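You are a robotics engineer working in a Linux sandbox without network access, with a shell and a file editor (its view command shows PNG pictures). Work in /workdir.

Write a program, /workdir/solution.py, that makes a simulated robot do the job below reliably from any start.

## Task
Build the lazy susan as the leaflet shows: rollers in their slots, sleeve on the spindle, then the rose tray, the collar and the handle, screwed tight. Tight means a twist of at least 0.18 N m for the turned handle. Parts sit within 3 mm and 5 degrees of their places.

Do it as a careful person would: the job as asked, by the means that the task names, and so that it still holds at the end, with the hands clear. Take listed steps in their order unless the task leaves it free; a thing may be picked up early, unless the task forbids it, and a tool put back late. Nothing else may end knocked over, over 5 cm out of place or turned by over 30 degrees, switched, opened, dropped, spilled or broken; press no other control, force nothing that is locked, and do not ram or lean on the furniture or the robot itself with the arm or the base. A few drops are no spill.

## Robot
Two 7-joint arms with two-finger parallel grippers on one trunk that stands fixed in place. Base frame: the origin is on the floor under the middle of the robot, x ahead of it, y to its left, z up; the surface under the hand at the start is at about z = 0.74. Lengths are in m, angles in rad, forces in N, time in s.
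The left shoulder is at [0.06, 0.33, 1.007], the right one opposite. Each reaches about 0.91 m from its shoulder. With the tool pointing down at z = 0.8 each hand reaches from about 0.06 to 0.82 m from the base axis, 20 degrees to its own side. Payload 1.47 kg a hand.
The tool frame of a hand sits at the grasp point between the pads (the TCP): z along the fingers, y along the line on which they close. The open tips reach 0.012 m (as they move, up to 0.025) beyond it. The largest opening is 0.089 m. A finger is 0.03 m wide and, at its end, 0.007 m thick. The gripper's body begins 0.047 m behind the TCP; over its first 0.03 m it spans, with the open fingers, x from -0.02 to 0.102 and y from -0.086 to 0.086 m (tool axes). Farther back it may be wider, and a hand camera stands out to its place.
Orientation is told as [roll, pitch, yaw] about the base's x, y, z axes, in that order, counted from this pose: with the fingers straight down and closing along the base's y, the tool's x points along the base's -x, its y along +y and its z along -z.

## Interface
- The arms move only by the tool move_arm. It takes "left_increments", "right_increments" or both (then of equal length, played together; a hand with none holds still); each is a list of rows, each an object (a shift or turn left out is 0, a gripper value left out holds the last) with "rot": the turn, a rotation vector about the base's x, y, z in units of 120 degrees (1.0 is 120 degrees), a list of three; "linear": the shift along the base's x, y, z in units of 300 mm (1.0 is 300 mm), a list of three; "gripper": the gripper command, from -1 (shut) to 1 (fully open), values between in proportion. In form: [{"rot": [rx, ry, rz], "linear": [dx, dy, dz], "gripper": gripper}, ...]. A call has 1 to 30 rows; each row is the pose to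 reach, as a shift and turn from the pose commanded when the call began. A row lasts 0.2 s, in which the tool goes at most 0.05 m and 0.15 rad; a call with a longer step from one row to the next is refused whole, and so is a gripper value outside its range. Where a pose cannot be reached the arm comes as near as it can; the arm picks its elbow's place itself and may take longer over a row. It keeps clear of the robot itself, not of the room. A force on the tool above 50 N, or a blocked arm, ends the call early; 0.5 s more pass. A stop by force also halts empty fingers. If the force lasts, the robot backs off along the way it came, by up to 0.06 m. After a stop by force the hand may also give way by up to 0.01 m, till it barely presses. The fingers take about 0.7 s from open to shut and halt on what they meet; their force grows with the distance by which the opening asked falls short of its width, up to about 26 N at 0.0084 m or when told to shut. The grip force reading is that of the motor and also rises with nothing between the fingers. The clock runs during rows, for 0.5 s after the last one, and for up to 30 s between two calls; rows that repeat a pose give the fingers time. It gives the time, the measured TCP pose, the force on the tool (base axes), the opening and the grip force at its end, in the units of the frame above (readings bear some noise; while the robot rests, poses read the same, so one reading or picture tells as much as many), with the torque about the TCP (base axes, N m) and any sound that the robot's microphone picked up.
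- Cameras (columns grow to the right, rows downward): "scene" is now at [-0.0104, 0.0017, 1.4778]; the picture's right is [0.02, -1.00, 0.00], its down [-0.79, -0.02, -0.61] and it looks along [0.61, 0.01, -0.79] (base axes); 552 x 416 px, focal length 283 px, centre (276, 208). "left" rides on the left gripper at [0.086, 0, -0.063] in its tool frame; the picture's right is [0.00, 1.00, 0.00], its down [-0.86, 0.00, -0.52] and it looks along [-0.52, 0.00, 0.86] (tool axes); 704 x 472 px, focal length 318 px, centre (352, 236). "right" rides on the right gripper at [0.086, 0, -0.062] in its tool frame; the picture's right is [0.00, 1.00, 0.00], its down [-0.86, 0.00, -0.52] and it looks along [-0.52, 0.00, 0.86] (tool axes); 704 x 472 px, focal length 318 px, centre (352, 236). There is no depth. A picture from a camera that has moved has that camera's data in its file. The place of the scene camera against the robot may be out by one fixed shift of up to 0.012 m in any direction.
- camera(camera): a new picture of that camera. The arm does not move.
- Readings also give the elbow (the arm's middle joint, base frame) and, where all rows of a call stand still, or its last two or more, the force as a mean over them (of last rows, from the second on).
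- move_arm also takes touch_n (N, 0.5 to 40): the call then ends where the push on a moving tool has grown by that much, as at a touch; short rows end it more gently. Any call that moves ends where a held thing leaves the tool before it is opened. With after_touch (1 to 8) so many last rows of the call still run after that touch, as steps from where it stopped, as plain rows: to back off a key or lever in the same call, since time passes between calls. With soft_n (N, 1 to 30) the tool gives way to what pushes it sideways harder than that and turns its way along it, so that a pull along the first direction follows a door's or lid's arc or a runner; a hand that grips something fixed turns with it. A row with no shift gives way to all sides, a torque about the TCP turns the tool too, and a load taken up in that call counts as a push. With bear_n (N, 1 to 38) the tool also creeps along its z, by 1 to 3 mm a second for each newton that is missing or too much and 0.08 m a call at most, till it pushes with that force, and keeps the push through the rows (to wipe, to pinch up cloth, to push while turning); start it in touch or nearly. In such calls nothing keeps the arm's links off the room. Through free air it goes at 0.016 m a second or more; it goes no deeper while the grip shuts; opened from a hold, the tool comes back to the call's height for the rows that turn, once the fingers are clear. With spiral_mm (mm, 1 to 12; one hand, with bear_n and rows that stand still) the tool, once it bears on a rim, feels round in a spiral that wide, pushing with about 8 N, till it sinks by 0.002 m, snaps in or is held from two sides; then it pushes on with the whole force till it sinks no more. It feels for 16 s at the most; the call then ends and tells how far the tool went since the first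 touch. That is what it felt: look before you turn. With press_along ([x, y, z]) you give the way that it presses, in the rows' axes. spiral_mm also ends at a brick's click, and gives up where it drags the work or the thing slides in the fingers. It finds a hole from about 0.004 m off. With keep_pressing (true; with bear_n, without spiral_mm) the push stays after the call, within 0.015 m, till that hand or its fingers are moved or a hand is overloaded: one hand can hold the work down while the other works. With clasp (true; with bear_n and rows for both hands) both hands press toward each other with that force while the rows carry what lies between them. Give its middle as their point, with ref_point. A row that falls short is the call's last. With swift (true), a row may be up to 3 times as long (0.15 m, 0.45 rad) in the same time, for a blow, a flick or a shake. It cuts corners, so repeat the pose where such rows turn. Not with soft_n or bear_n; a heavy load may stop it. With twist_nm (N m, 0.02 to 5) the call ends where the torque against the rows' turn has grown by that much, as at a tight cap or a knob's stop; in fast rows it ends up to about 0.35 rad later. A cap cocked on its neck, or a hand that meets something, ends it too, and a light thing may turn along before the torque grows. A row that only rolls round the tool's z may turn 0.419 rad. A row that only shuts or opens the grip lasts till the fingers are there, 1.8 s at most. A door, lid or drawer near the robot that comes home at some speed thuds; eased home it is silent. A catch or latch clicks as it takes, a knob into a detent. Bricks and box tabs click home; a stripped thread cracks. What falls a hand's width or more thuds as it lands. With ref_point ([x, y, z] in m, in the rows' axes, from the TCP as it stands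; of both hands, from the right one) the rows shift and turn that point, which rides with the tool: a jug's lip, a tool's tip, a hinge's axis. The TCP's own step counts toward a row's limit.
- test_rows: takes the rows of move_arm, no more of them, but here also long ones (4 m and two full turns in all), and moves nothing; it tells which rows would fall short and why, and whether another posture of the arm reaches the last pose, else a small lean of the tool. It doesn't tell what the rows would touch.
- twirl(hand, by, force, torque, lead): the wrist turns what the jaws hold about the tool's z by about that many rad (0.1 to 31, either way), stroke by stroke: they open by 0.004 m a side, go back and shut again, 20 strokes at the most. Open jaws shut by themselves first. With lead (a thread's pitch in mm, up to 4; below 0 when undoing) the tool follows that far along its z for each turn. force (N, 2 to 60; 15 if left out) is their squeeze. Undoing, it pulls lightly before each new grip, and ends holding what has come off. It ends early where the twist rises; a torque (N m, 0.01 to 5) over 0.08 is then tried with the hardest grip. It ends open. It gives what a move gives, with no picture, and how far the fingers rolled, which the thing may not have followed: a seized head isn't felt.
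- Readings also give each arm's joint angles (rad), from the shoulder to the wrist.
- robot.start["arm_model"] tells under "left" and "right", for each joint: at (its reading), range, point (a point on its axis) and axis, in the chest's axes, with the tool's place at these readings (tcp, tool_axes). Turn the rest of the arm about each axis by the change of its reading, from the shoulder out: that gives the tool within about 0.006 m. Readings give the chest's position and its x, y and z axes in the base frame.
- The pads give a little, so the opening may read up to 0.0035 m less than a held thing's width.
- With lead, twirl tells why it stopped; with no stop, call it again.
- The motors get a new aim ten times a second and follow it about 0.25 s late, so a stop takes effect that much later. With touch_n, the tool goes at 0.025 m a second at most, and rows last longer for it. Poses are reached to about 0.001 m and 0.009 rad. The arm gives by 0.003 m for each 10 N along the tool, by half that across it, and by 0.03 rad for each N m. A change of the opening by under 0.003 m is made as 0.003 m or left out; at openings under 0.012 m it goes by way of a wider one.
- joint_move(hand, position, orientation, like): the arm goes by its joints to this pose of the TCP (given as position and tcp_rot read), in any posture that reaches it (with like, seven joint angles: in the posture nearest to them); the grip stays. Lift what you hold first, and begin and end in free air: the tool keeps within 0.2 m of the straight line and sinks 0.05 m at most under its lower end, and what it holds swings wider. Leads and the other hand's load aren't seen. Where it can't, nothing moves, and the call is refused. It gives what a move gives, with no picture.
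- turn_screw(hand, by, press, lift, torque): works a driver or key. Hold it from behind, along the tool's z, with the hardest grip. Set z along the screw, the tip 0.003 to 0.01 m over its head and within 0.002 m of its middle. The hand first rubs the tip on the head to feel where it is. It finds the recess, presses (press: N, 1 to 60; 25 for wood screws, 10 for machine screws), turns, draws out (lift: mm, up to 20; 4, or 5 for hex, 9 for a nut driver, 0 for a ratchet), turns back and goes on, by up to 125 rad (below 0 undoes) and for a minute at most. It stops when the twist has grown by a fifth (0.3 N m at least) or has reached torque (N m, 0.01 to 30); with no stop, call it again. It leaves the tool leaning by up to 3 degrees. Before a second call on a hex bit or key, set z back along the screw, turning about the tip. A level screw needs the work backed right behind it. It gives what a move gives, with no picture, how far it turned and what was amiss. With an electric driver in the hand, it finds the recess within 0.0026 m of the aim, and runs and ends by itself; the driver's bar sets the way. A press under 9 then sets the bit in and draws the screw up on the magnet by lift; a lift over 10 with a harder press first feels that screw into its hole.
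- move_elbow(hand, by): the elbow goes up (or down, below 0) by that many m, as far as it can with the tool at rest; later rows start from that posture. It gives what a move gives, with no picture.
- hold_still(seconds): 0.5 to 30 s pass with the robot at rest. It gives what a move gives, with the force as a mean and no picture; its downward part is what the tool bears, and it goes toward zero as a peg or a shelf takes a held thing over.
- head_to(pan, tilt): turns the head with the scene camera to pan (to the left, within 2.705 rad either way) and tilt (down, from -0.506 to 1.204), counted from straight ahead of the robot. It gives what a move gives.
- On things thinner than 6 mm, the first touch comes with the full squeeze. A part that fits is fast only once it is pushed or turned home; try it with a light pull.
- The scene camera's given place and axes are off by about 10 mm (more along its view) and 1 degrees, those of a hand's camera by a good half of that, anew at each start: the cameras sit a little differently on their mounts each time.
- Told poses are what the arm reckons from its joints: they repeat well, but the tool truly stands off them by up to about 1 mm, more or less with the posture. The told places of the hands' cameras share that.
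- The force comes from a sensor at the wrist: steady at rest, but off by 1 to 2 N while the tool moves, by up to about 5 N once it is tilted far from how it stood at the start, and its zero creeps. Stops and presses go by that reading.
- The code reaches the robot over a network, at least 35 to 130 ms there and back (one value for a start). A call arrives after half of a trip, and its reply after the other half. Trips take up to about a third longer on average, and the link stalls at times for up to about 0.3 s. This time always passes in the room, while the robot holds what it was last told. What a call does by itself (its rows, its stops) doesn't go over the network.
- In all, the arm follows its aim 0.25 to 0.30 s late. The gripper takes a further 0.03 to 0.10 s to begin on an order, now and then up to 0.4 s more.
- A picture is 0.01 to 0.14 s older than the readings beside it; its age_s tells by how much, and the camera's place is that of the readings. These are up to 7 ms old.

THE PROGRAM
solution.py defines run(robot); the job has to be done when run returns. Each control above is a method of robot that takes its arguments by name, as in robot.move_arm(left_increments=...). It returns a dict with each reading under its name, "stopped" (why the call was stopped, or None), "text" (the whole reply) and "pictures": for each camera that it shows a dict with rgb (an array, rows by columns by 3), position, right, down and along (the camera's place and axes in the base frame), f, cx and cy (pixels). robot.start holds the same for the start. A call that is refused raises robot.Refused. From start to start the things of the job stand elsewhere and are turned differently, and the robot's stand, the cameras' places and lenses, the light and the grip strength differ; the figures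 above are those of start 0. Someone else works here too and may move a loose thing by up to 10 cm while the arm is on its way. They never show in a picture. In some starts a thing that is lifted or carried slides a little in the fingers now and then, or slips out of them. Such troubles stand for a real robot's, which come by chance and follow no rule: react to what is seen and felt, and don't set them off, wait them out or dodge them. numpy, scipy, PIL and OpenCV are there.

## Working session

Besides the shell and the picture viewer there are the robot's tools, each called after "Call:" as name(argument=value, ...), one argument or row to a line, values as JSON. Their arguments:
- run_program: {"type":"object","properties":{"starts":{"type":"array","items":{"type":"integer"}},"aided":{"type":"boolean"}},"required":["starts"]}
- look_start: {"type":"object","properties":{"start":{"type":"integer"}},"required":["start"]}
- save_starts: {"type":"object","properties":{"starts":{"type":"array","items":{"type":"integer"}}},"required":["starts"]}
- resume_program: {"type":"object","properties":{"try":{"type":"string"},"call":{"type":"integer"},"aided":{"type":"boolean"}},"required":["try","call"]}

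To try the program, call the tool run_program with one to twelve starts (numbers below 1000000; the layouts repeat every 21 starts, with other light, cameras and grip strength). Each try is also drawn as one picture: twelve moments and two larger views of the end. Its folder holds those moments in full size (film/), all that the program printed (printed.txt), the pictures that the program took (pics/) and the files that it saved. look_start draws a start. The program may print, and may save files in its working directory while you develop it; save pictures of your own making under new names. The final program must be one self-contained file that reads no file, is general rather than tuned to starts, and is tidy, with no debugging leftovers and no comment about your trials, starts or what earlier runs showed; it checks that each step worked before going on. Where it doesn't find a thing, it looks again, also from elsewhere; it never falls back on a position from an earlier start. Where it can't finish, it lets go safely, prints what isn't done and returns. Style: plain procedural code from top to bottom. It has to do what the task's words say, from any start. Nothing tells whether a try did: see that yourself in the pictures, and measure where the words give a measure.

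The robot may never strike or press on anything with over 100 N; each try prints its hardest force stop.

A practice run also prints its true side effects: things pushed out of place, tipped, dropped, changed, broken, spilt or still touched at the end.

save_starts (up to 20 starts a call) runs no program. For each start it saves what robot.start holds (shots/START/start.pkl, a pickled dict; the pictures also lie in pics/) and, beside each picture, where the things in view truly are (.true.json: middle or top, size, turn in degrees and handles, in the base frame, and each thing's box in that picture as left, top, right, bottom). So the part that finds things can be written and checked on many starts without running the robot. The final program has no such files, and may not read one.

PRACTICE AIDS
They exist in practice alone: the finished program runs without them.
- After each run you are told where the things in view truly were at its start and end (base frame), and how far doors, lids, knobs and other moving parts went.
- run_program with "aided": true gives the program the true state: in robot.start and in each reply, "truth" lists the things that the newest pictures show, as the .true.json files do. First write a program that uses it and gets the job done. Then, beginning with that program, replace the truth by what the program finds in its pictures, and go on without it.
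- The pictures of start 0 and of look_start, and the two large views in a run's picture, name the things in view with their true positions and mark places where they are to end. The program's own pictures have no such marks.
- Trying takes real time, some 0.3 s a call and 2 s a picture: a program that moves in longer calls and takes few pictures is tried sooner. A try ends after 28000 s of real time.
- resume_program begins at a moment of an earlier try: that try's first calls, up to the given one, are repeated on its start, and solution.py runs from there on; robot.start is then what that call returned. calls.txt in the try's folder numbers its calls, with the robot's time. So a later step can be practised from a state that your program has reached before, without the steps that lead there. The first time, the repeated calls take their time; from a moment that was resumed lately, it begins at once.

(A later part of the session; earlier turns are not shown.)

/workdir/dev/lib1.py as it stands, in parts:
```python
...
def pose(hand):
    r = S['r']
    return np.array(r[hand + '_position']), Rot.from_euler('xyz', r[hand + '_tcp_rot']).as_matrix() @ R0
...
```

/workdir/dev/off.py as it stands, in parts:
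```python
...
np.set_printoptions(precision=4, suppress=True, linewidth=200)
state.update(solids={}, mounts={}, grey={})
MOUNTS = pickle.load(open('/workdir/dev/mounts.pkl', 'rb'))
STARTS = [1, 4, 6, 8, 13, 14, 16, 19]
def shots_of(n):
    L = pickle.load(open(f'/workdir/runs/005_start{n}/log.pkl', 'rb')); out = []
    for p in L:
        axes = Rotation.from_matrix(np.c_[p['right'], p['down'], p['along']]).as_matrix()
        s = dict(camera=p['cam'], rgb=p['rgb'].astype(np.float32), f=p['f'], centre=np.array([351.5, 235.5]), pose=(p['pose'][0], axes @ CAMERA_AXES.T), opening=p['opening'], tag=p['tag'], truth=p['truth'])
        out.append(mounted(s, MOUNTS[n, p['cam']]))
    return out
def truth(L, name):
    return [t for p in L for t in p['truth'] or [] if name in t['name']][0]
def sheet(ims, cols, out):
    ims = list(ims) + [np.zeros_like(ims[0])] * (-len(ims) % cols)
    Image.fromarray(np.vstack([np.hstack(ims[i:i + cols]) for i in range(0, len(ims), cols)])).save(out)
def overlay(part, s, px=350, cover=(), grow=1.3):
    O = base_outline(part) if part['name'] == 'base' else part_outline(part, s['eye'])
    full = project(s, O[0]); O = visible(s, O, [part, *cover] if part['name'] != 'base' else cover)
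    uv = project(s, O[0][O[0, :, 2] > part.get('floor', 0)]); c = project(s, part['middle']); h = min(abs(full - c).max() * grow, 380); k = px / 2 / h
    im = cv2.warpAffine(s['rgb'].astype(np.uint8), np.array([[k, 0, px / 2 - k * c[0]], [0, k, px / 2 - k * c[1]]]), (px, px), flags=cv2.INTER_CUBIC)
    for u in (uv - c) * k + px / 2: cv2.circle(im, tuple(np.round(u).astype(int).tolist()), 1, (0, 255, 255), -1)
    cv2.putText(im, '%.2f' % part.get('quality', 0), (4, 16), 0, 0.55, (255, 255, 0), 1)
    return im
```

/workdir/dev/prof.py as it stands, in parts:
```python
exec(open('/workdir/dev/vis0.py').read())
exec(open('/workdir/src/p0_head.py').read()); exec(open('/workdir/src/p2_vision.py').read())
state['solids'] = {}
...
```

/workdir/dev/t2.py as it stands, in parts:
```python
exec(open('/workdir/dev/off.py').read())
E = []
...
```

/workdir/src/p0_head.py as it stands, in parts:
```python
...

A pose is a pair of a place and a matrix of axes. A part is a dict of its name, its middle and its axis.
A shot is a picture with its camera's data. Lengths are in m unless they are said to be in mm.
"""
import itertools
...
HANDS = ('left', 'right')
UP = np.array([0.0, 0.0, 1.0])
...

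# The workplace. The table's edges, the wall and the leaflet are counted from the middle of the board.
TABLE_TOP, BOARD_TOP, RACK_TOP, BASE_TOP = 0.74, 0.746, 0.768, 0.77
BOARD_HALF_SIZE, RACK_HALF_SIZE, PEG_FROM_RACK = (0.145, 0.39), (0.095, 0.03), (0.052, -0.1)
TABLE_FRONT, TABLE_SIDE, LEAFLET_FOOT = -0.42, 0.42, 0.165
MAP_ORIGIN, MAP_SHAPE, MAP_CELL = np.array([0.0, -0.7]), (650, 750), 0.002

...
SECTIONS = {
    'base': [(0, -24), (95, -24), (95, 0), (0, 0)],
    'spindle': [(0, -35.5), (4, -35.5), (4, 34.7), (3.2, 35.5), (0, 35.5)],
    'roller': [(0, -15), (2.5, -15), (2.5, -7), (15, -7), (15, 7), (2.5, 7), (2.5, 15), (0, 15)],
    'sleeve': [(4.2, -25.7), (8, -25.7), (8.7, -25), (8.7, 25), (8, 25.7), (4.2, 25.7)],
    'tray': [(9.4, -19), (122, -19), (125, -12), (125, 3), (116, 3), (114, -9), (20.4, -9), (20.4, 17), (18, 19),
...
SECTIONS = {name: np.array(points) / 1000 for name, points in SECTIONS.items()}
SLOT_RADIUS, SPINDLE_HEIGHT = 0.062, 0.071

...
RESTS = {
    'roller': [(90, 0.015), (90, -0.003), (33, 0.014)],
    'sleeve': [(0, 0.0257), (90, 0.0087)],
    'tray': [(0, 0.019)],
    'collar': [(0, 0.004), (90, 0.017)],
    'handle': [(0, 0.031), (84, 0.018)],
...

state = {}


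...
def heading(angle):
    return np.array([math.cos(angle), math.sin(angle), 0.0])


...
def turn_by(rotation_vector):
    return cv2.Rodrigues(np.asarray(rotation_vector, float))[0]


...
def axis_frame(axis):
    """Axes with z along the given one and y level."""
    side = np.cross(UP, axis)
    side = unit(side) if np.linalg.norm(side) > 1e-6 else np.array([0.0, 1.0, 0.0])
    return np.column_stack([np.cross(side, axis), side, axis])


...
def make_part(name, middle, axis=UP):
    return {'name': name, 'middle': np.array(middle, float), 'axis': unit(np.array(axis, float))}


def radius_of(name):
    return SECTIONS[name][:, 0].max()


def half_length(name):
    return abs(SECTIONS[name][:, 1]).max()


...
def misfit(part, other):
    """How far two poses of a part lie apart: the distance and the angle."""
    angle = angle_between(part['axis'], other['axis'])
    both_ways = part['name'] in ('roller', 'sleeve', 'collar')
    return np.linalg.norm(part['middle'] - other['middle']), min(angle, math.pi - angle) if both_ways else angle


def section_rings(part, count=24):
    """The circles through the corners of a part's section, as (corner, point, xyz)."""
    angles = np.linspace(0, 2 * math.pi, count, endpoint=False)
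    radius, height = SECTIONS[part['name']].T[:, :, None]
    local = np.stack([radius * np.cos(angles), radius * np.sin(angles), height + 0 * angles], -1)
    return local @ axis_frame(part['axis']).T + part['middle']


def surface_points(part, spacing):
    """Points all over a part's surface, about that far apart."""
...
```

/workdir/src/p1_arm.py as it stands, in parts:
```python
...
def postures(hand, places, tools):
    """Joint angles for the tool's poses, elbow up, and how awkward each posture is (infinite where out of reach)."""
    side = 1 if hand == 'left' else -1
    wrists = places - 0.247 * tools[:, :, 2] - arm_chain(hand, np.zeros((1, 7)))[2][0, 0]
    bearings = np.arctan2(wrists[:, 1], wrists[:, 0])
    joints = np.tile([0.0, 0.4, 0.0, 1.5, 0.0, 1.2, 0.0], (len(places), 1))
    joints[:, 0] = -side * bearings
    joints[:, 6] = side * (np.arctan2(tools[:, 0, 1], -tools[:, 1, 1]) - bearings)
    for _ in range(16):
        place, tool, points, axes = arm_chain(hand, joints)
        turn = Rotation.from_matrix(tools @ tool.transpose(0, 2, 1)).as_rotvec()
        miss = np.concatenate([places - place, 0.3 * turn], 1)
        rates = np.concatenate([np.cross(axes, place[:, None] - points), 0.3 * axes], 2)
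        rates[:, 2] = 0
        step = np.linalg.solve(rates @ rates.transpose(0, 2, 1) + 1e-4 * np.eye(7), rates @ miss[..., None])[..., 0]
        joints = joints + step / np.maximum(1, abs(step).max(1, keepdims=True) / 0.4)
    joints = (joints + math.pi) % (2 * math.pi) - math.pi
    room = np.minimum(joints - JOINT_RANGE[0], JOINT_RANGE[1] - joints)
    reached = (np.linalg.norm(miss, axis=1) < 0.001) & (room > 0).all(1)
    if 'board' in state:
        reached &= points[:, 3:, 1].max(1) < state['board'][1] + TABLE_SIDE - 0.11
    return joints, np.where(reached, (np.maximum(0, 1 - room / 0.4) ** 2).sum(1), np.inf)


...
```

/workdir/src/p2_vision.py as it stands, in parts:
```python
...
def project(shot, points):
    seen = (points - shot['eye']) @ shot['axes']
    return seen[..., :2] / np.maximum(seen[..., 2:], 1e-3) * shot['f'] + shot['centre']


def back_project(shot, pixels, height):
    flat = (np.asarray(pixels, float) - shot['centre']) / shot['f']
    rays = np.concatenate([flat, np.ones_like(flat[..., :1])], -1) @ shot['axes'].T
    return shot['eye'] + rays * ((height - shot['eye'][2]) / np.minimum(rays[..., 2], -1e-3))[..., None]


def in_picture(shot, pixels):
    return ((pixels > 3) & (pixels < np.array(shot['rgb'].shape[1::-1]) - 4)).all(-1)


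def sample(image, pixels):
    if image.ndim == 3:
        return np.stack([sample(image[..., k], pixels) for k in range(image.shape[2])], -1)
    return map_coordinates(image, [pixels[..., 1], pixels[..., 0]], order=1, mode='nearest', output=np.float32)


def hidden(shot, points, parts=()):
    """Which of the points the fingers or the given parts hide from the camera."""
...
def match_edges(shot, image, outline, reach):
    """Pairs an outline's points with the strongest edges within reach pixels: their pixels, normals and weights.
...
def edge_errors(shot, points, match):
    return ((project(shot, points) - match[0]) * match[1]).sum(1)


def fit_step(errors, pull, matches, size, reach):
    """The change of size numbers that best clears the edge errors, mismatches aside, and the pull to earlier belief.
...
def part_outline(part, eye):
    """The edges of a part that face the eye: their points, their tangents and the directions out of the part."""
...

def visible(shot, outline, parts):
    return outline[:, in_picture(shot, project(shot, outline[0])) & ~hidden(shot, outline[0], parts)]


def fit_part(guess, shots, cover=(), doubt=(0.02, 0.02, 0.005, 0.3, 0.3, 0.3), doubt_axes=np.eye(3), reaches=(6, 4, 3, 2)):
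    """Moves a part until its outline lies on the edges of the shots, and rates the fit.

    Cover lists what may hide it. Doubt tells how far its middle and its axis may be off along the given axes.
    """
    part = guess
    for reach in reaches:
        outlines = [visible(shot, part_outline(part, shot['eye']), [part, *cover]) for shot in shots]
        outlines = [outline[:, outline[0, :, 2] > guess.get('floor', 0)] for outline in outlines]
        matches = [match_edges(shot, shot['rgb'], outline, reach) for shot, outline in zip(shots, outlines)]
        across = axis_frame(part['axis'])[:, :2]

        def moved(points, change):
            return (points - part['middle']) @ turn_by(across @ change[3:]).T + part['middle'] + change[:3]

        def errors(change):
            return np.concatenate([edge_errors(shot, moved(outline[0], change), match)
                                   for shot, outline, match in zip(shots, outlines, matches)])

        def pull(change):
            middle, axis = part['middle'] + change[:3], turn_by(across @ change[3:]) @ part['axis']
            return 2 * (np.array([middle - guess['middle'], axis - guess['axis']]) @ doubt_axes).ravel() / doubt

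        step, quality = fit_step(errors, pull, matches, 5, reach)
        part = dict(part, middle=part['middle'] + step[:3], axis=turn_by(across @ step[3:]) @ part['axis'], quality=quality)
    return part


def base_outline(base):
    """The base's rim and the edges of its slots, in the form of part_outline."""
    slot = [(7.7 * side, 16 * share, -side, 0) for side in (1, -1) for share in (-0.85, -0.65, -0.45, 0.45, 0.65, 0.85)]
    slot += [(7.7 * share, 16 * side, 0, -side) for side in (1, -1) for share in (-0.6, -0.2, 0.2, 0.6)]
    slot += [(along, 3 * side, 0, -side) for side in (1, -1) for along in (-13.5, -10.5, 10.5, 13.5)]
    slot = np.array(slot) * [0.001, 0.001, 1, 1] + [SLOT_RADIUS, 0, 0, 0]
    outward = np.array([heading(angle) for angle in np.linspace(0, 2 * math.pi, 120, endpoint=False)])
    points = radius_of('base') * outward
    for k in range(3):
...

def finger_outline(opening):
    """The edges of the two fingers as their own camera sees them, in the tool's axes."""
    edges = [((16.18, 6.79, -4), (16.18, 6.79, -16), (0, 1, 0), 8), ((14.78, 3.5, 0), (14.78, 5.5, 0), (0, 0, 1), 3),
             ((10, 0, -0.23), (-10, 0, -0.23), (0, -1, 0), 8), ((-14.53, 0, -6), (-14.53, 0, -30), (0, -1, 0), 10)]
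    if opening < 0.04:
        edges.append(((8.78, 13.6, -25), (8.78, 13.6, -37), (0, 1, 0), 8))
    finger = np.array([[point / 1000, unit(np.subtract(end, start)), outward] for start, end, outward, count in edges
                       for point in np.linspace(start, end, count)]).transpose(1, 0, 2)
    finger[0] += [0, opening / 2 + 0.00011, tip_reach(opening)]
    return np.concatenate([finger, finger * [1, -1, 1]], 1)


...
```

View /workdir/v/b.png

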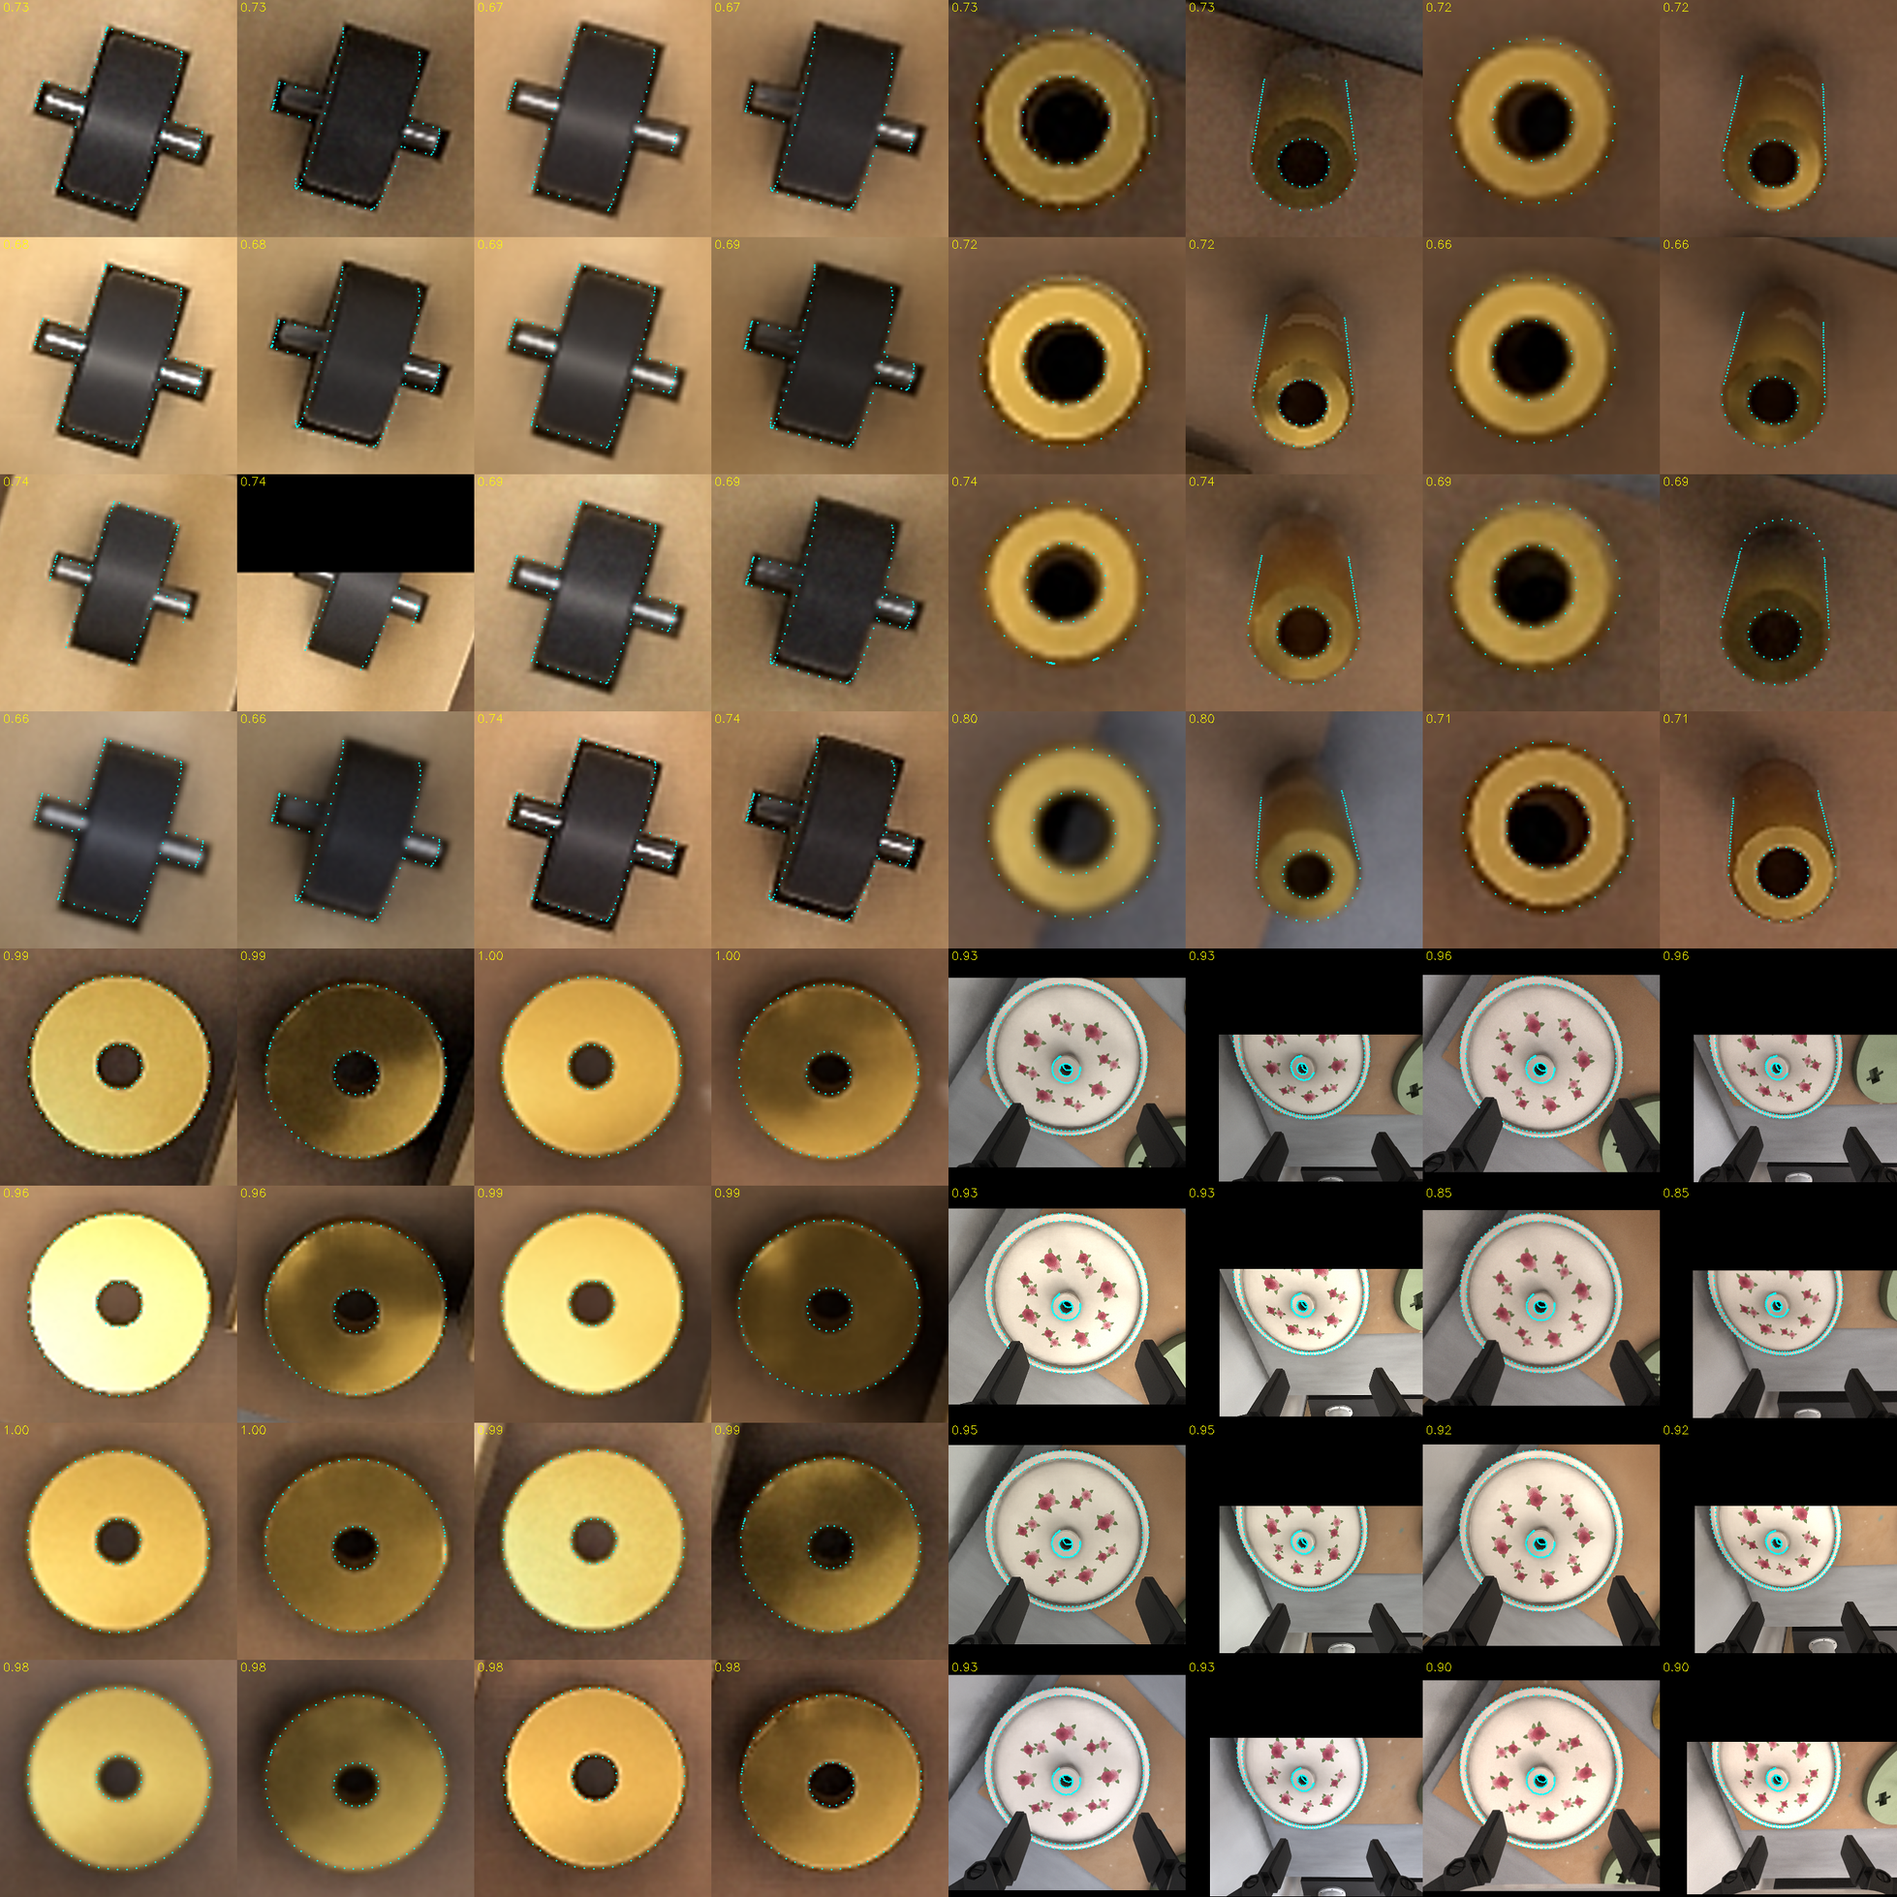

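```bash
cd /workdir; python3 - <<'EOF'
s=open('src/p0_head.py').read()
s=s.replace("""# The workplace. The table's edges, the wall and the leaflet are counted from the middle of the board.
TABLE_TOP, BOARD_TOP, RACK_TOP, BASE_TOP = 0.74, 0.746, 0.768, 0.77
BOARD_HALF_SIZE, RACK_HALF_SIZE, PEG_FROM_RACK = (0.145, 0.39), (0.095, 0.03), (0.052, -0.1)
TABLE_FRONT, TABLE_SIDE, LEAFLET_FOOT = -0.42, 0.42, 0.165
""","""# The workplace: the heights of its tops, their half sizes, and places counted from the middle of the board.
TOPS = {'table': 0.74, 'board': 0.746, 'rack': 0.768, 'base': 0.77}
HALF_SIZES = {'board': (0.145, 0.39), 'rack': (0.095, 0.03), 'base': (0.095,), 'tray': (0.125,)}
RACK_PLACE, PEG_PLACE = np.array([-0.02, -0.2, 0.022]), np.array([0.032, -0.3])
TABLE_FRONT, TABLE_SIDE, LEAFLET_FOOT = -0.42, 0.42, 0.165
""")
s=s.replace("""    'base': [(0, -24), (95, -24), (95, 0), (0, 0)],
""","")
s=s.replace("SLOT_RADIUS, SPINDLE_HEIGHT = 0.062, 0.071","SLOT_RADIUS, RACK_PITCH, SLOT_DEPTH, SPINDLE_HEIGHT = 0.062, 0.065, 0.003, 0.071")
s=s.replace("'roller': [(90, 0.015), (90, -0.003), (33, 0.014)]","'roller': [(90, 0.015), (33, 0.014)]")
s=s.replace('''A pose is a pair of a place and a matrix of axes. A part is a dict of its name, its middle and its axis.
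''','''A pose is a pair of a place and a matrix of axes. A part is a dict of its name, its middle and its axis.
A plate (the board, the rack, the base) is a dict of its name, the middle of its top and its angle.
''')
s=s.replace('''def radius_of(name):''','''def make_plate(name, place, angle=0.0):
    return {'name': name, 'middle': np.array([*place[:2], TOPS[name]]), 'angle': angle}


def on_plate(plate, points):
    """The points' places in the plate's own level axes."""
    return (points[..., :2] - plate['middle'][:2]) @ turn_by(UP * plate['angle'])[:2, :2]


def beyond_edge(offsets, half_size):
    """How far places lie outside a disc (one half size) or a rectangle (two) round the origin."""
    if len(half_size) == 1:
        return np.linalg.norm(offsets, axis=-1) - half_size[0]
    return (abs(offsets) - half_size).max(-1)


def slots_of(plate):
    """The rollers as they would lie in the three slots of the base or the rack."""
    middle, angle = plate['middle'] - SLOT_DEPTH * UP, plate['angle']
    if plate['name'] == 'rack':
        return [make_part('roller', middle + k * RACK_PITCH * heading(angle), heading(angle + math.pi / 2)) for k in (-1, 0, 1)]
    ways = [heading(angle + k * 2 * math.pi / 3) for k in range(3)]
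    return [make_part('roller', middle + SLOT_RADIUS * way, way) for way in ways]


def ground(points):
    """The height of the table, the board, the rack or the base under each point."""
    heights = np.full(points.shape[:-1], TOPS['table'])
    for name, plate in state['plates'].items():
        heights[(beyond_edge(on_plate(plate, points), HALF_SIZES[name]) < 0) & (heights < TOPS[name])] = TOPS[name]
    return heights


def radius_of(name):''')
s=s.replace("return abs(SECTIONS[name][:, 1]).max()","return -SECTIONS[name][0, 1]")
open('src/p0_head.py','w').write(s)

s=open('src/p1_arm.py').read()
s=s.replace("""    if 'board' in state:
        reached &= points[:, 3:, 1].max(1) < state['board'][1] + TABLE_SIDE - 0.11
""","""    if 'board' in state['plates']:
        reached &= points[:, 3:, 1].max(1) < state['plates']['board']['middle'][1] + TABLE_SIDE - 0.11
""")
open('src/p1_arm.py','w').write(s)

s=open('src/p2_vision.py').read()
a=s.index("def visible("); b=s.index("def finger_outline")
s=s[:a]+'''def visible(shot, outline, parts):
    return outline[:, in_picture(shot, project(shot, outline[0])) & ~hidden(shot, outline[0], parts)]


def clear_outline(shot, part, cover):
    """The stretches of a part's outline that should stand out in a shot: not hidden, off the ground, before no slot."""
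    outline = visible(shot, part_outline(part, shot['eye']), [part, *cover])
    clear = outline[0, :, 2] > ground(outline[0]) + 0.001
    for plate in state['plates'].values():
        for slot in slots_of(plate) if plate['name'] != 'board' and part['name'] == 'roller' else []:
            behind = back_project(shot, project(shot, outline[0]), plate['middle'][2]) - slot['middle']
            behind = behind @ axis_frame(slot['axis'])[:, [2, 1]]
            clear &= np.minimum(beyond_edge(behind, (0.0077, 0.016)), beyond_edge(behind, (0.016, 0.003))) > 0.0012
    return outline[:, clear]


def fit_part(guess, shots, cover=(), doubt=LOOSE, doubt_axes=np.eye(3), reaches=(6, 4, 3, 2)):
    """Moves a part until its outline lies on the edges of the shots, and rates the fit.

    Cover lists what may hide it. Doubt tells how far its middle and its axis may be off along the given axes.
    """
    part = guess
    for reach in reaches:
        outlines = [clear_outline(shot, part, cover) for shot in shots]
        matches = [match_edges(shot, shot['rgb'], outline, reach) for shot, outline in zip(shots, outlines)]
        across = axis_frame(part['axis'])[:, :2]

        def errors(change):
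            turn, middle = turn_by(across @ change[3:]), part['middle']
            return np.concatenate([edge_errors(shot, (outline[0] - middle) @ turn.T + middle + change[:3], match)
                                   for shot, outline, match in zip(shots, outlines, matches)])

        def pull(change):
            middle, axis = part['middle'] + change[:3], turn_by(across @ change[3:]) @ part['axis']
            return 2 * (np.array([middle - guess['middle'], axis - guess['axis']]) @ doubt_axes).ravel() / doubt

        step, quality = fit_step(errors, pull, matches, 5, reach)
        part = dict(part, middle=part['middle'] + step[:3], axis=turn_by(across @ step[3:]) @ part['axis'], quality=quality)
    return part


def plate_outline(plate):
    """The rim of the base or the rack and the edges of its slots, in the form of part_outline."""
    if plate['name'] == 'base':
        rim = [(95 * way[0], 95 * way[1], *way[:2]) for way in map(heading, np.arange(120) * math.pi / 60)]
    else:
        rim = [(along, 30 * side, 0, side) for side in (1, -1) for along in range(-90, 91, 10)]
        rim += [(95 * side, along, side, 0) for side in (1, -1) for along in range(-25, 26, 5)]
    slot = [(7.7 * side, along, -side, 0) for side in (1, -1) for along in (-13.5, -10.5, -7, 7, 10.5, 13.5)]
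    slot += [(along, 16 * side, 0, -side) for side in (1, -1) for along in (-4.5, -1.5, 1.5, 4.5)]
    slot += [(along, 3 * side, 0, -side) for side in (1, -1) for along in (-13.5, -10.5, 10.5, 13.5)]
    pieces = [(np.array(rim), plate['middle'], heading(plate['angle']))]
    pieces += [(np.array(slot), roller['middle'] + SLOT_DEPTH * UP, roller['axis']) for roller in slots_of(plate)]
    points = np.vstack([middle + edge[:, :2] / 1000 @ [way, np.cross(UP, way)] for edge, middle, way in pieces])
    outward = np.vstack([edge[:, 2:] @ [way, np.cross(UP, way)] for edge, _, way in pieces])
    return np.array([points, np.cross(UP, outward), outward])


def fit_plate(plate, shots, cover, reaches):
    """Shifts and turns the base or the rack until its outline lies on the edges of the shots, and rates the fit."""
    for reach in reaches:
        outlines = [visible(shot, plate_outline(plate), cover) for shot in shots]
        matches = [match_edges(shot, shot['rgb'], outline, reach) for shot, outline in zip(shots, outlines)]

        def errors(change):
            turn, middle = turn_by(UP * change[3]), plate['middle']
            return np.concatenate([edge_errors(shot, (outline[0] - middle) @ turn.T + middle + change[:3], match)
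                                   for shot, outline, match in zip(shots, outlines, matches)])

        def pull(change):
            return np.array([(plate['middle'][2] + change[2] - TOPS[plate['name']]) / 0.0004, change[3] / 0.2])

        step, quality = fit_step(errors, pull, matches, 4, reach)
        plate = dict(plate, middle=plate['middle'] + step[:3], angle=plate['angle'] + step[3], quality=quality)
    return plate


'''+s[b:]
open('src/p2_vision.py','w').write(s)
s=open('src/p0_head.py').read()
s=s.replace("""state = {}
""","""# How far a part's middle and axis may be from a guess: when it lies anyhow, and when it rests level at a known height.
LOOSE = (0.02, 0.02, 0.005, 0.3, 0.3, 0.3)
LEVEL = (0.02, 0.02, 0.0001, 0.001, 0.001, 0.001)

state = {}
""")
open('src/p0_head.py','w').write(s)
EOF
cat > src/p3_find.py <<'EOF'


# ---------------------------------------------------------------- the map of heights

def map_cells(points):
    return np.clip(np.round((points[..., :2] - MAP_ORIGIN) / MAP_CELL).astype(int), 0, np.array(MAP_SHAPE) - 1)


def map_places():
    return MAP_ORIGIN + MAP_CELL * np.indices(MAP_SHAPE).transpose(1, 2, 0)


def height_at(heights, points):
    cells = map_cells(points)
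    return heights[cells[..., 0], cells[..., 1]]


def over_table(points):
    ahead, aside = np.moveaxis(on_plate(state['plates']['board'], points), -1, 0)
    return (ahead > TABLE_FRONT - 0.03) & (ahead < LEAFLET_FOOT + 0.02) & (abs(aside) < TABLE_SIDE + 0.03)


def spindle():
    return make_part('spindle', state['plates']['base']['middle'] + UP * SPINDLE_HEIGHT / 2)


def parts_besides(labels):
    return [part for label, part in state['parts'].items() if label not in labels]


def height_map(without=()):
    """The top of everything on the table, leaving out the parts of the given labels."""
    places = map_places()
    heights, on_board = ground(places), on_plate(state['plates']['board'], places)
    heights[np.linalg.norm(on_board - PEG_PLACE, axis=2) < 0.007] = TOPS['board'] + 0.016
    heights = np.maximum(heights, TOPS['table'] + np.minimum(3 * (on_board[..., 0] - LEAFLET_FOOT), 0.28))
    for part in [spindle(), *parts_besides(without)]:
        points = surface_points(part, 0.0014)
        np.maximum.at(heights, tuple(map_cells(points).T), points[:, 2])
    return heights.astype(np.float32)


def widened(heights, margin):
    size = 2 * round(margin / MAP_CELL) + 1
    return cv2.dilate(heights, np.ones((size, size)))


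# ---------------------------------------------------------------- finding things in pictures

def tints(shot):
    """Lightness, redness and yellowness of every pixel, as logarithms."""
    red, green, blue = cv2.split(np.log(cv2.GaussianBlur(shot['rgb'], (0, 0), 0.8) + 2))
    return np.dstack([green, red - green, green - blue])


def colour_mask(shot, name):
    """The pixels that have the named thing's colour, judged against the grey of the table."""
    light, red, yellow = cv2.split(tints(shot) - state['grey'][shot['camera']])
    brass = (yellow - red > 0.3) & (red > -0.06) | (shot['rgb'][..., :2].min(2) > 235) & (yellow > 0.2)
    return {
        'board': (red > 0.13) & (yellow > 0.12) & (yellow - red < 0.2),
        'base': (red < 0.02) & (yellow - red > 0.18) & (yellow < 0.6),
        'rack': (light > 0.08) & (red > 0.06) & (yellow > 0.17) & ~brass,
        'tray': (light > 0.15) & (abs(red) < 0.13) & (yellow < 0.17) & (yellow - red < 0.15),
        'roller': (light < -0.35) & (abs(red) < 0.13) & (yellow < 0.2) & (yellow - red < 0.17),
        'handle': (red - 0.25 * light > 0.43) & (light < -0.3) & (yellow > 0.1) & (yellow - red < 0.15),
        'sleeve': brass,
        'collar': brass,
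    }[name].astype(np.float32)


def find_patch(shot, name, height):
    """Where the named flat thing best covers its colour at that height, and the share of it that is seen there."""
    places = map_places()
    pixels = project(shot, np.dstack([places, np.full(MAP_SHAPE, height)]))
    seen = sample(colour_mask(shot, name), pixels) * in_picture(shot, pixels)
    reach = int((max(HALF_SIZES[name]) + 0.02) / MAP_CELL)
    outside = beyond_edge((np.indices((2 * reach + 1,) * 2).transpose(1, 2, 0) - reach) * MAP_CELL, HALF_SIZES[name])
    kernel = (outside < 0) - 2.0 * ((outside > 0) & (outside < 0.02))
    scores = cv2.filter2D(seen, -1, kernel / (outside < 0).sum(), borderType=cv2.BORDER_CONSTANT)
    if name != 'board':
        scores *= over_table(places)
    return places[np.unravel_index(np.argmax(scores), MAP_SHAPE)], scores.max()


def slot_angle(base, shots, cover):
    """The direction of one of the base's three slots, by their darkness."""
    angles = np.arange(180) * math.pi / 90
    ring = base['middle'] + SLOT_RADIUS * np.array([heading(angle) for angle in angles])
    shade = np.zeros(len(angles))
    for shot in shots:
        pixels = project(shot, ring)
        seen = in_picture(shot, pixels) & ~hidden(shot, ring, cover)
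        if seen.any():
            light = sample(shot['rgb'][..., 1], pixels[seen])
            shade[seen] += np.median(light) - light
    return angles[np.argmax(gaussian_filter1d(shade.reshape(3, -1).sum(0), 4, mode='wrap'))]


def find_plate(name, shots, cover=()):
    """The base or the rack as hand camera shots show it, or None."""
    place, share = max((find_patch(shot, name, TOPS[name] - 0.005) for shot in shots), key=lambda patch: patch[1])
    plate = make_plate(name, place)
    if name == 'base':
        plate['angle'] = slot_angle(plate, shots, cover)
    plate = fit_plate(plate, shots, cover, (16, 10, 6, 4, 2, 2))
    return plate if share > 0.2 and plate['quality'] > 0.6 else None


def overlap(shot, mask, part):
    """How well the part's silhouette covers a patch of the mask, from 0 to 1."""
    rings = section_rings(part, 16)
    rings[..., 2] = np.maximum(rings[..., 2], ground(part['middle'][None]))
    rings = np.round(project(shot, rings)).astype(np.int32)
    low, high = np.maximum(rings.min((0, 1)) - 12, 0), np.maximum(rings.max((0, 1)) + 12, 0)
    window = mask[low[1]:high[1], low[0]:high[0]]
    if not window.size:
        return 0.0
    drawn = np.zeros(window.shape, np.float32)
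    for pair in zip(rings, rings[1:]):
        cv2.fillConvexPoly(drawn, cv2.convexHull(np.vstack(pair) - low), 1)
    return (drawn * window).sum() / max(np.maximum(drawn, window * cv2.dilate(drawn, np.ones((13, 13)))).sum(), 1)


def resting_poses(name, shot, pixel, heights):
    """The poses at rest in which a part would be seen at that pixel."""
    poses = []
    for (tilt, height), level in itertools.product(RESTS[name], np.arange(TOPS['table'], 0.825, 0.01)):
        top = float(height_at(heights, back_project(shot, pixel, level + height)))
        if abs(top - level) <= 0.005:
            lean, turns = math.radians(tilt), np.arange(0, (1 if tilt == 90 else 2) * math.pi, 0.26) if tilt else [0]
            poses += [make_part(name, back_project(shot, pixel, top + height), heading(turn) * math.sin(lean) + UP * math.cos(lean))
                      for turn in turns]
    return poses


def small_part_guesses(name, shots, heights):
    """Poses that would explain the patches of the part's colour, the likeliest first."""
    masks = [cv2.morphologyEx(colour_mask(shot, name), cv2.MORPH_OPEN, np.ones((3, 3))) for shot in shots]

    def rated(poses):
        poses = [dict(pose, overlap=np.mean([overlap(*pair, pose) for pair in zip(shots, masks)])) for pose in poses]
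        return sorted((pose for pose in poses if pose['overlap'] > 0.25), key=lambda pose: -pose['overlap'])

    guesses = slots_of(state['plates']['base']) + slots_of(state['plates']['rack']) if name == 'roller' else []
    for shot, mask in zip(shots, masks):
        _, _, sizes, centres = cv2.connectedComponentsWithStats(mask.astype(np.uint8))
        for size, centre in zip(sizes[1:, cv2.CC_STAT_AREA], centres[1:]):
            place = back_project(shot, centre, TOPS['board'] + 0.01)
            if over_table(place) and 0.0001 < size * ((place - shot['eye']) @ shot['axes'][:, 2] / shot['f']) ** 2 < 0.004:
                guesses += rated(resting_poses(name, shot, centre, heights))[:2]
    return rated(guesses)


def settled(part, shots, heights):
    """The part put exactly in a slot of the rack or upright on its ground, if it was measured nearly so."""
    if part['name'] == 'roller':
        slots = [slot for slot in slots_of(state['plates']['rack']) if (np.array(misfit(part, slot)) < (0.003, 0.15)).all()]
        return dict(part, **slots[0]) if slots else part
    middle = np.append(part['middle'][:2], height_at(heights, section_rings(part)).max() + half_length(part['name']))
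    upright = dict(part, middle=middle, axis=UP)
    if (np.array(misfit(part, upright)) < (0.0025, 0.0035 / radius_of(part['name']) if part['name'] == 'tray' else 0.12)).all():
        return fit_part(upright, shots, doubt=LEVEL, reaches=(3, 2))
    return part


def find_parts(name, shots, labels):
    """The parts of a name that hand camera shots show, best first, apart from those known under other labels."""
    heights, others = height_map(labels), parts_besides(labels)
    if name == 'tray':
        middles = [[*find_patch(shots[-1], name, height)[0], height] for height in (0.765, 0.8)]
        fits = [fit_part(make_part(name, middle), shots, doubt=(0.05, 0.05, 0.02, 0.3, 0.3, 0.3),
                         reaches=(24, 16, 10, 6, 4, 3, 2)) for middle in middles]
    else:
        guesses = [guess for guess in small_part_guesses(name, shots, heights)
                   if not any(other['name'] != 'tray' and misfit(guess, other)[0] < 0.015 for other in others)]
        fits = [fit_part(guess, shots, reaches=(8, 6, 4, 3, 2)) for guess in guesses[:6 * len(labels)]]
    found = []
    for fit in sorted(fits, key=lambda fit: -fit['quality'] - fit.get('overlap', 0)):
        if fit['quality'] > 0.5 and all(misfit(fit, other)[0] > 0.02 for other in found):
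            found.append(settled(fit, shots, heights))
    return found
EOF
python3 - <<'EOF'
s=open('/workdir/dev/off.py').read()
s=s.replace("state.update(solids={}, mounts={}, grey={})","state.update(solids={}, mounts={}, grey={}, plates={}, parts={})")
a=s.index("    O = base_outline(part)"); b=s.index("c = project(s, part['middle'])")
s=s[:a]+"""    plate = 'angle' in part
    O = plate_outline(part) if plate else part_outline(part, s['eye'])
    full = project(s, O[0]); O = visible(s, O, cover) if plate else clear_outline(s, part, cover)
    uv = project(s, O[0]); """+s[b:]
open('/workdir/dev/off.py','w').write(s)
EOF
cat > dev/t3.py <<'EOF'
exec(open('/workdir/dev/off.py').read())
def setup(n):
    L = shots_of(n); B = truth(L, 'board')
    state['plates'] = {'board': make_plate('board', B['centre'])}; state['parts'] = {}
    for h in HANDS:
        v = []
        for s in L:
            if s['camera'] == h and s['tag'] == 'base':
                X = np.array([[B['centre'][0] - x, B['centre'][1] + y, 0.74] for x in np.linspace(0.18, 0.3, 8) for y in np.linspace(-0.25, 0.25, 20)])
                uv = project(s, X); k = in_picture(s, uv) & ~hidden(s, X)
                v.append(sample(tints(s), uv[k]))
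        state['grey'][h] = np.median(np.vstack(v), 0)
    state['plates']['base'] = find_plate('base', [s for s in L if s['tag'] == 'base' and s['camera'] == 'left'][:1])
    state['plates']['rack'] = find_plate('rack', [s for s in L if s['tag'] == 'roller'][:1])
    return L
if __name__ == '__main__':
  ims = []
  for n in STARTS:
    L = setup(n)
    R = sorted({tuple(q['centre']) for s in L for q in s['truth'] if 'roller' in q['name']})
    for name in sys.argv[1:]:
        if name == 'rack':
            r = state['plates']['rack']; print(n, ((r['middle'] - np.mean(R, 0)) * 1000).round(1), r['angle'], r['quality'], truth(L, 'board')['yaw'], on_plate(r, np.array(truth(L, 'board')['centre'])))
            ims += [overlay(r, s, 450, grow=1.1) for s in L if s['tag'] == 'roller'][:1]; continue
        S = [s for s in L if s['tag'] == name]
        S = [S[0], S[-1]]
        if name == 'roller': S = [s for s in L if s['tag'] == 'base' and s['camera'] == 'right'][1:2] + S[-1:]
        t0 = time.time(); F = find_parts(name, S, [name] * (3 if name == 'roller' else 1)); t1 = time.time() - t0
        t = truth(L, name)
        print(n, name, round(t1, 1), 'true', t['yaw'], t['tilt'], [(((f['middle'] - (t['centre'] if name != 'roller' else min(R, key=lambda r: np.linalg.norm(r - f['middle'])))) * 1000).round(1), round(math.degrees(math.atan2(f['axis'][1], f['axis'][0]))), round(math.degrees(math.acos(f['axis'][2])), 1), round(float(f['quality']), 2), round(float(f.get('overlap', 0)), 2)) for f in F])
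        if F: ims += [overlay(F[0], s) for s in S]
  if ims: sheet(ims, 4, 'v/a.png')
EOF
for k in rack roller; do python3 dev/t3.py $k 2>&1 | sed 's/array//g; s/np.float64//g'; cp v/a.png v/$k.png; done;  python3 dev/t3.py collar sleeve | sed 's/array//g; s/np.float64//g'
```

```text
1 [-0.8  0.4  2.8] -0.00018256819504157217 0.97037035 -90.0 [0.0208 0.1996]
4 [-0.9 -0.3  2.8] 0.02283577024792347 0.9708029 -89.0 [0.0205 0.1999]
6 [-0.5  0.6  2.7] 0.012715058302539668 0.9694657 -89.0 [0.02   0.1998]
8 [0.2 0.5 3.1] 0.0033519704749614097 0.97037035 -90.0 [0.0204 0.1995]
13 [-0.3 -0.4  2.9] -0.005699820098210111 0.971223 -90.0 [0.0191 0.2005]
14 [-0.4 -0.5  2.7] 0.025912883900950142 0.97692305 -89.0 [0.0206 0.2003]
16 [0.5 0.1 3. ] 0.007209626490188146 0.97692305 -90.0 [0.0199 0.2001]
19 [-0.7  0.1  2.8] 0.005851743967976826 0.969697 -90.0 [0.0208 0.1997]
1 roller 1.0 true 180.0 90 []
4 roller 0.9 true -179.0 90 [(([-2. , -0.2, 15.6]), 92, 84.9, 0.55, 0.42)]
6 roller 0.7 true -179.0 90 []
8 roller 1.0 true -180.0 90 [(([-0.8,  1.2, 17.4]), 91, 88.5, 0.55, 0.3)]
13 roller 0.8 true 180.0 90 [(([-9.6, -0.3, 21.8]), 83, 91.8, 0.5, 0.37)]
14 roller 0.8 true -179.0 90 []
16 roller 0.8 true -180.0 90 []
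19 roller 0.8 true -180.0 90 [(([  24.9, -231.2,  -11. ]), -90, 40.2, 0.58, 0.36), (([-2.6,  3.4, 22.9]), 88, 91.0, 0.54, 0.39)]
1 collar 0.3 true -2.0 0 [(([ 0.2,  0.4, -0. ]), -133, 0.0, 0.89, 0.92)]
1 sleeve 0.4 true -11.0 0 [(([ 0.5, -0.1, -0.3]), -118, 0.0, 0.75, 0.7)]
4 collar 0.4 true -104.0 0 [(([ 0.1, -0.1, -0. ]), 172, 0.0, 1.0, 0.94)]
4 sleeve 0.4 true 80.0 0 [(([-0.4,  0. , -0.3]), 110, 0.0, 0.73, 0.72)]
6 collar 0.3 true 157.0 0 [(([-0.1,  0.8, -0. ]), -151, 0.0, 0.96, 0.81)]
6 sleeve 0.4 true 14.0 0 [(([-0.1,  0.7, -0.3]), -167, 0.0, 0.72, 0.76)]
8 collar 0.3 true -41.0 0 [(([ 0.1,  0.4, -0. ]), 21, 0.0, 0.99, 0.91)]
8 sleeve 0.4 true -14.0 0 [(([ 0. ,  0.9, -0.3]), -110, 0.0, 0.71, 0.67)]
13 collar 0.4 true 90.0 0 [(([ 0.2,  0.3, -0. ]), -169, 0.0, 1.0, 0.94)]
13 sleeve 0.4 true -73.0 0 [(([ 0.5, -0.6, -0.3]), 63, 0.0, 0.71, 0.79)]
14 collar 0.4 true -44.0 0 [(([-0.1, -1. , -0. ]), -149, 0.0, 1.0, 0.93)]
14 sleeve 0.4 true -60.0 0 [(([ 1. , -0.2, -0.3]), -169, 0.0, 0.54, 0.69), (([-189.6, -140.4,  -17.5]), 1, 91.2, 0.57, 0.3)]
16 collar 0.4 true -80.0 0 [(([-0. , -0.3, -0. ]), -155, 0.0, 1.0, 0.95)]
16 sleeve 0.4 true -158.0 0 [(([-0.1, -0.4, -0.3]), -106, 0.0, 0.69, 0.73)]
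19 collar 0.4 true -6.0 0 [(([-0.4,  0.3, -0. ]), -138, 0.0, 0.96, 0.94)]
19 sleeve 0.4 true -135.0 0 [(([ 0.3,  0.5, -0.3]), 121, 0.0, 0.69, 0.71)]
```

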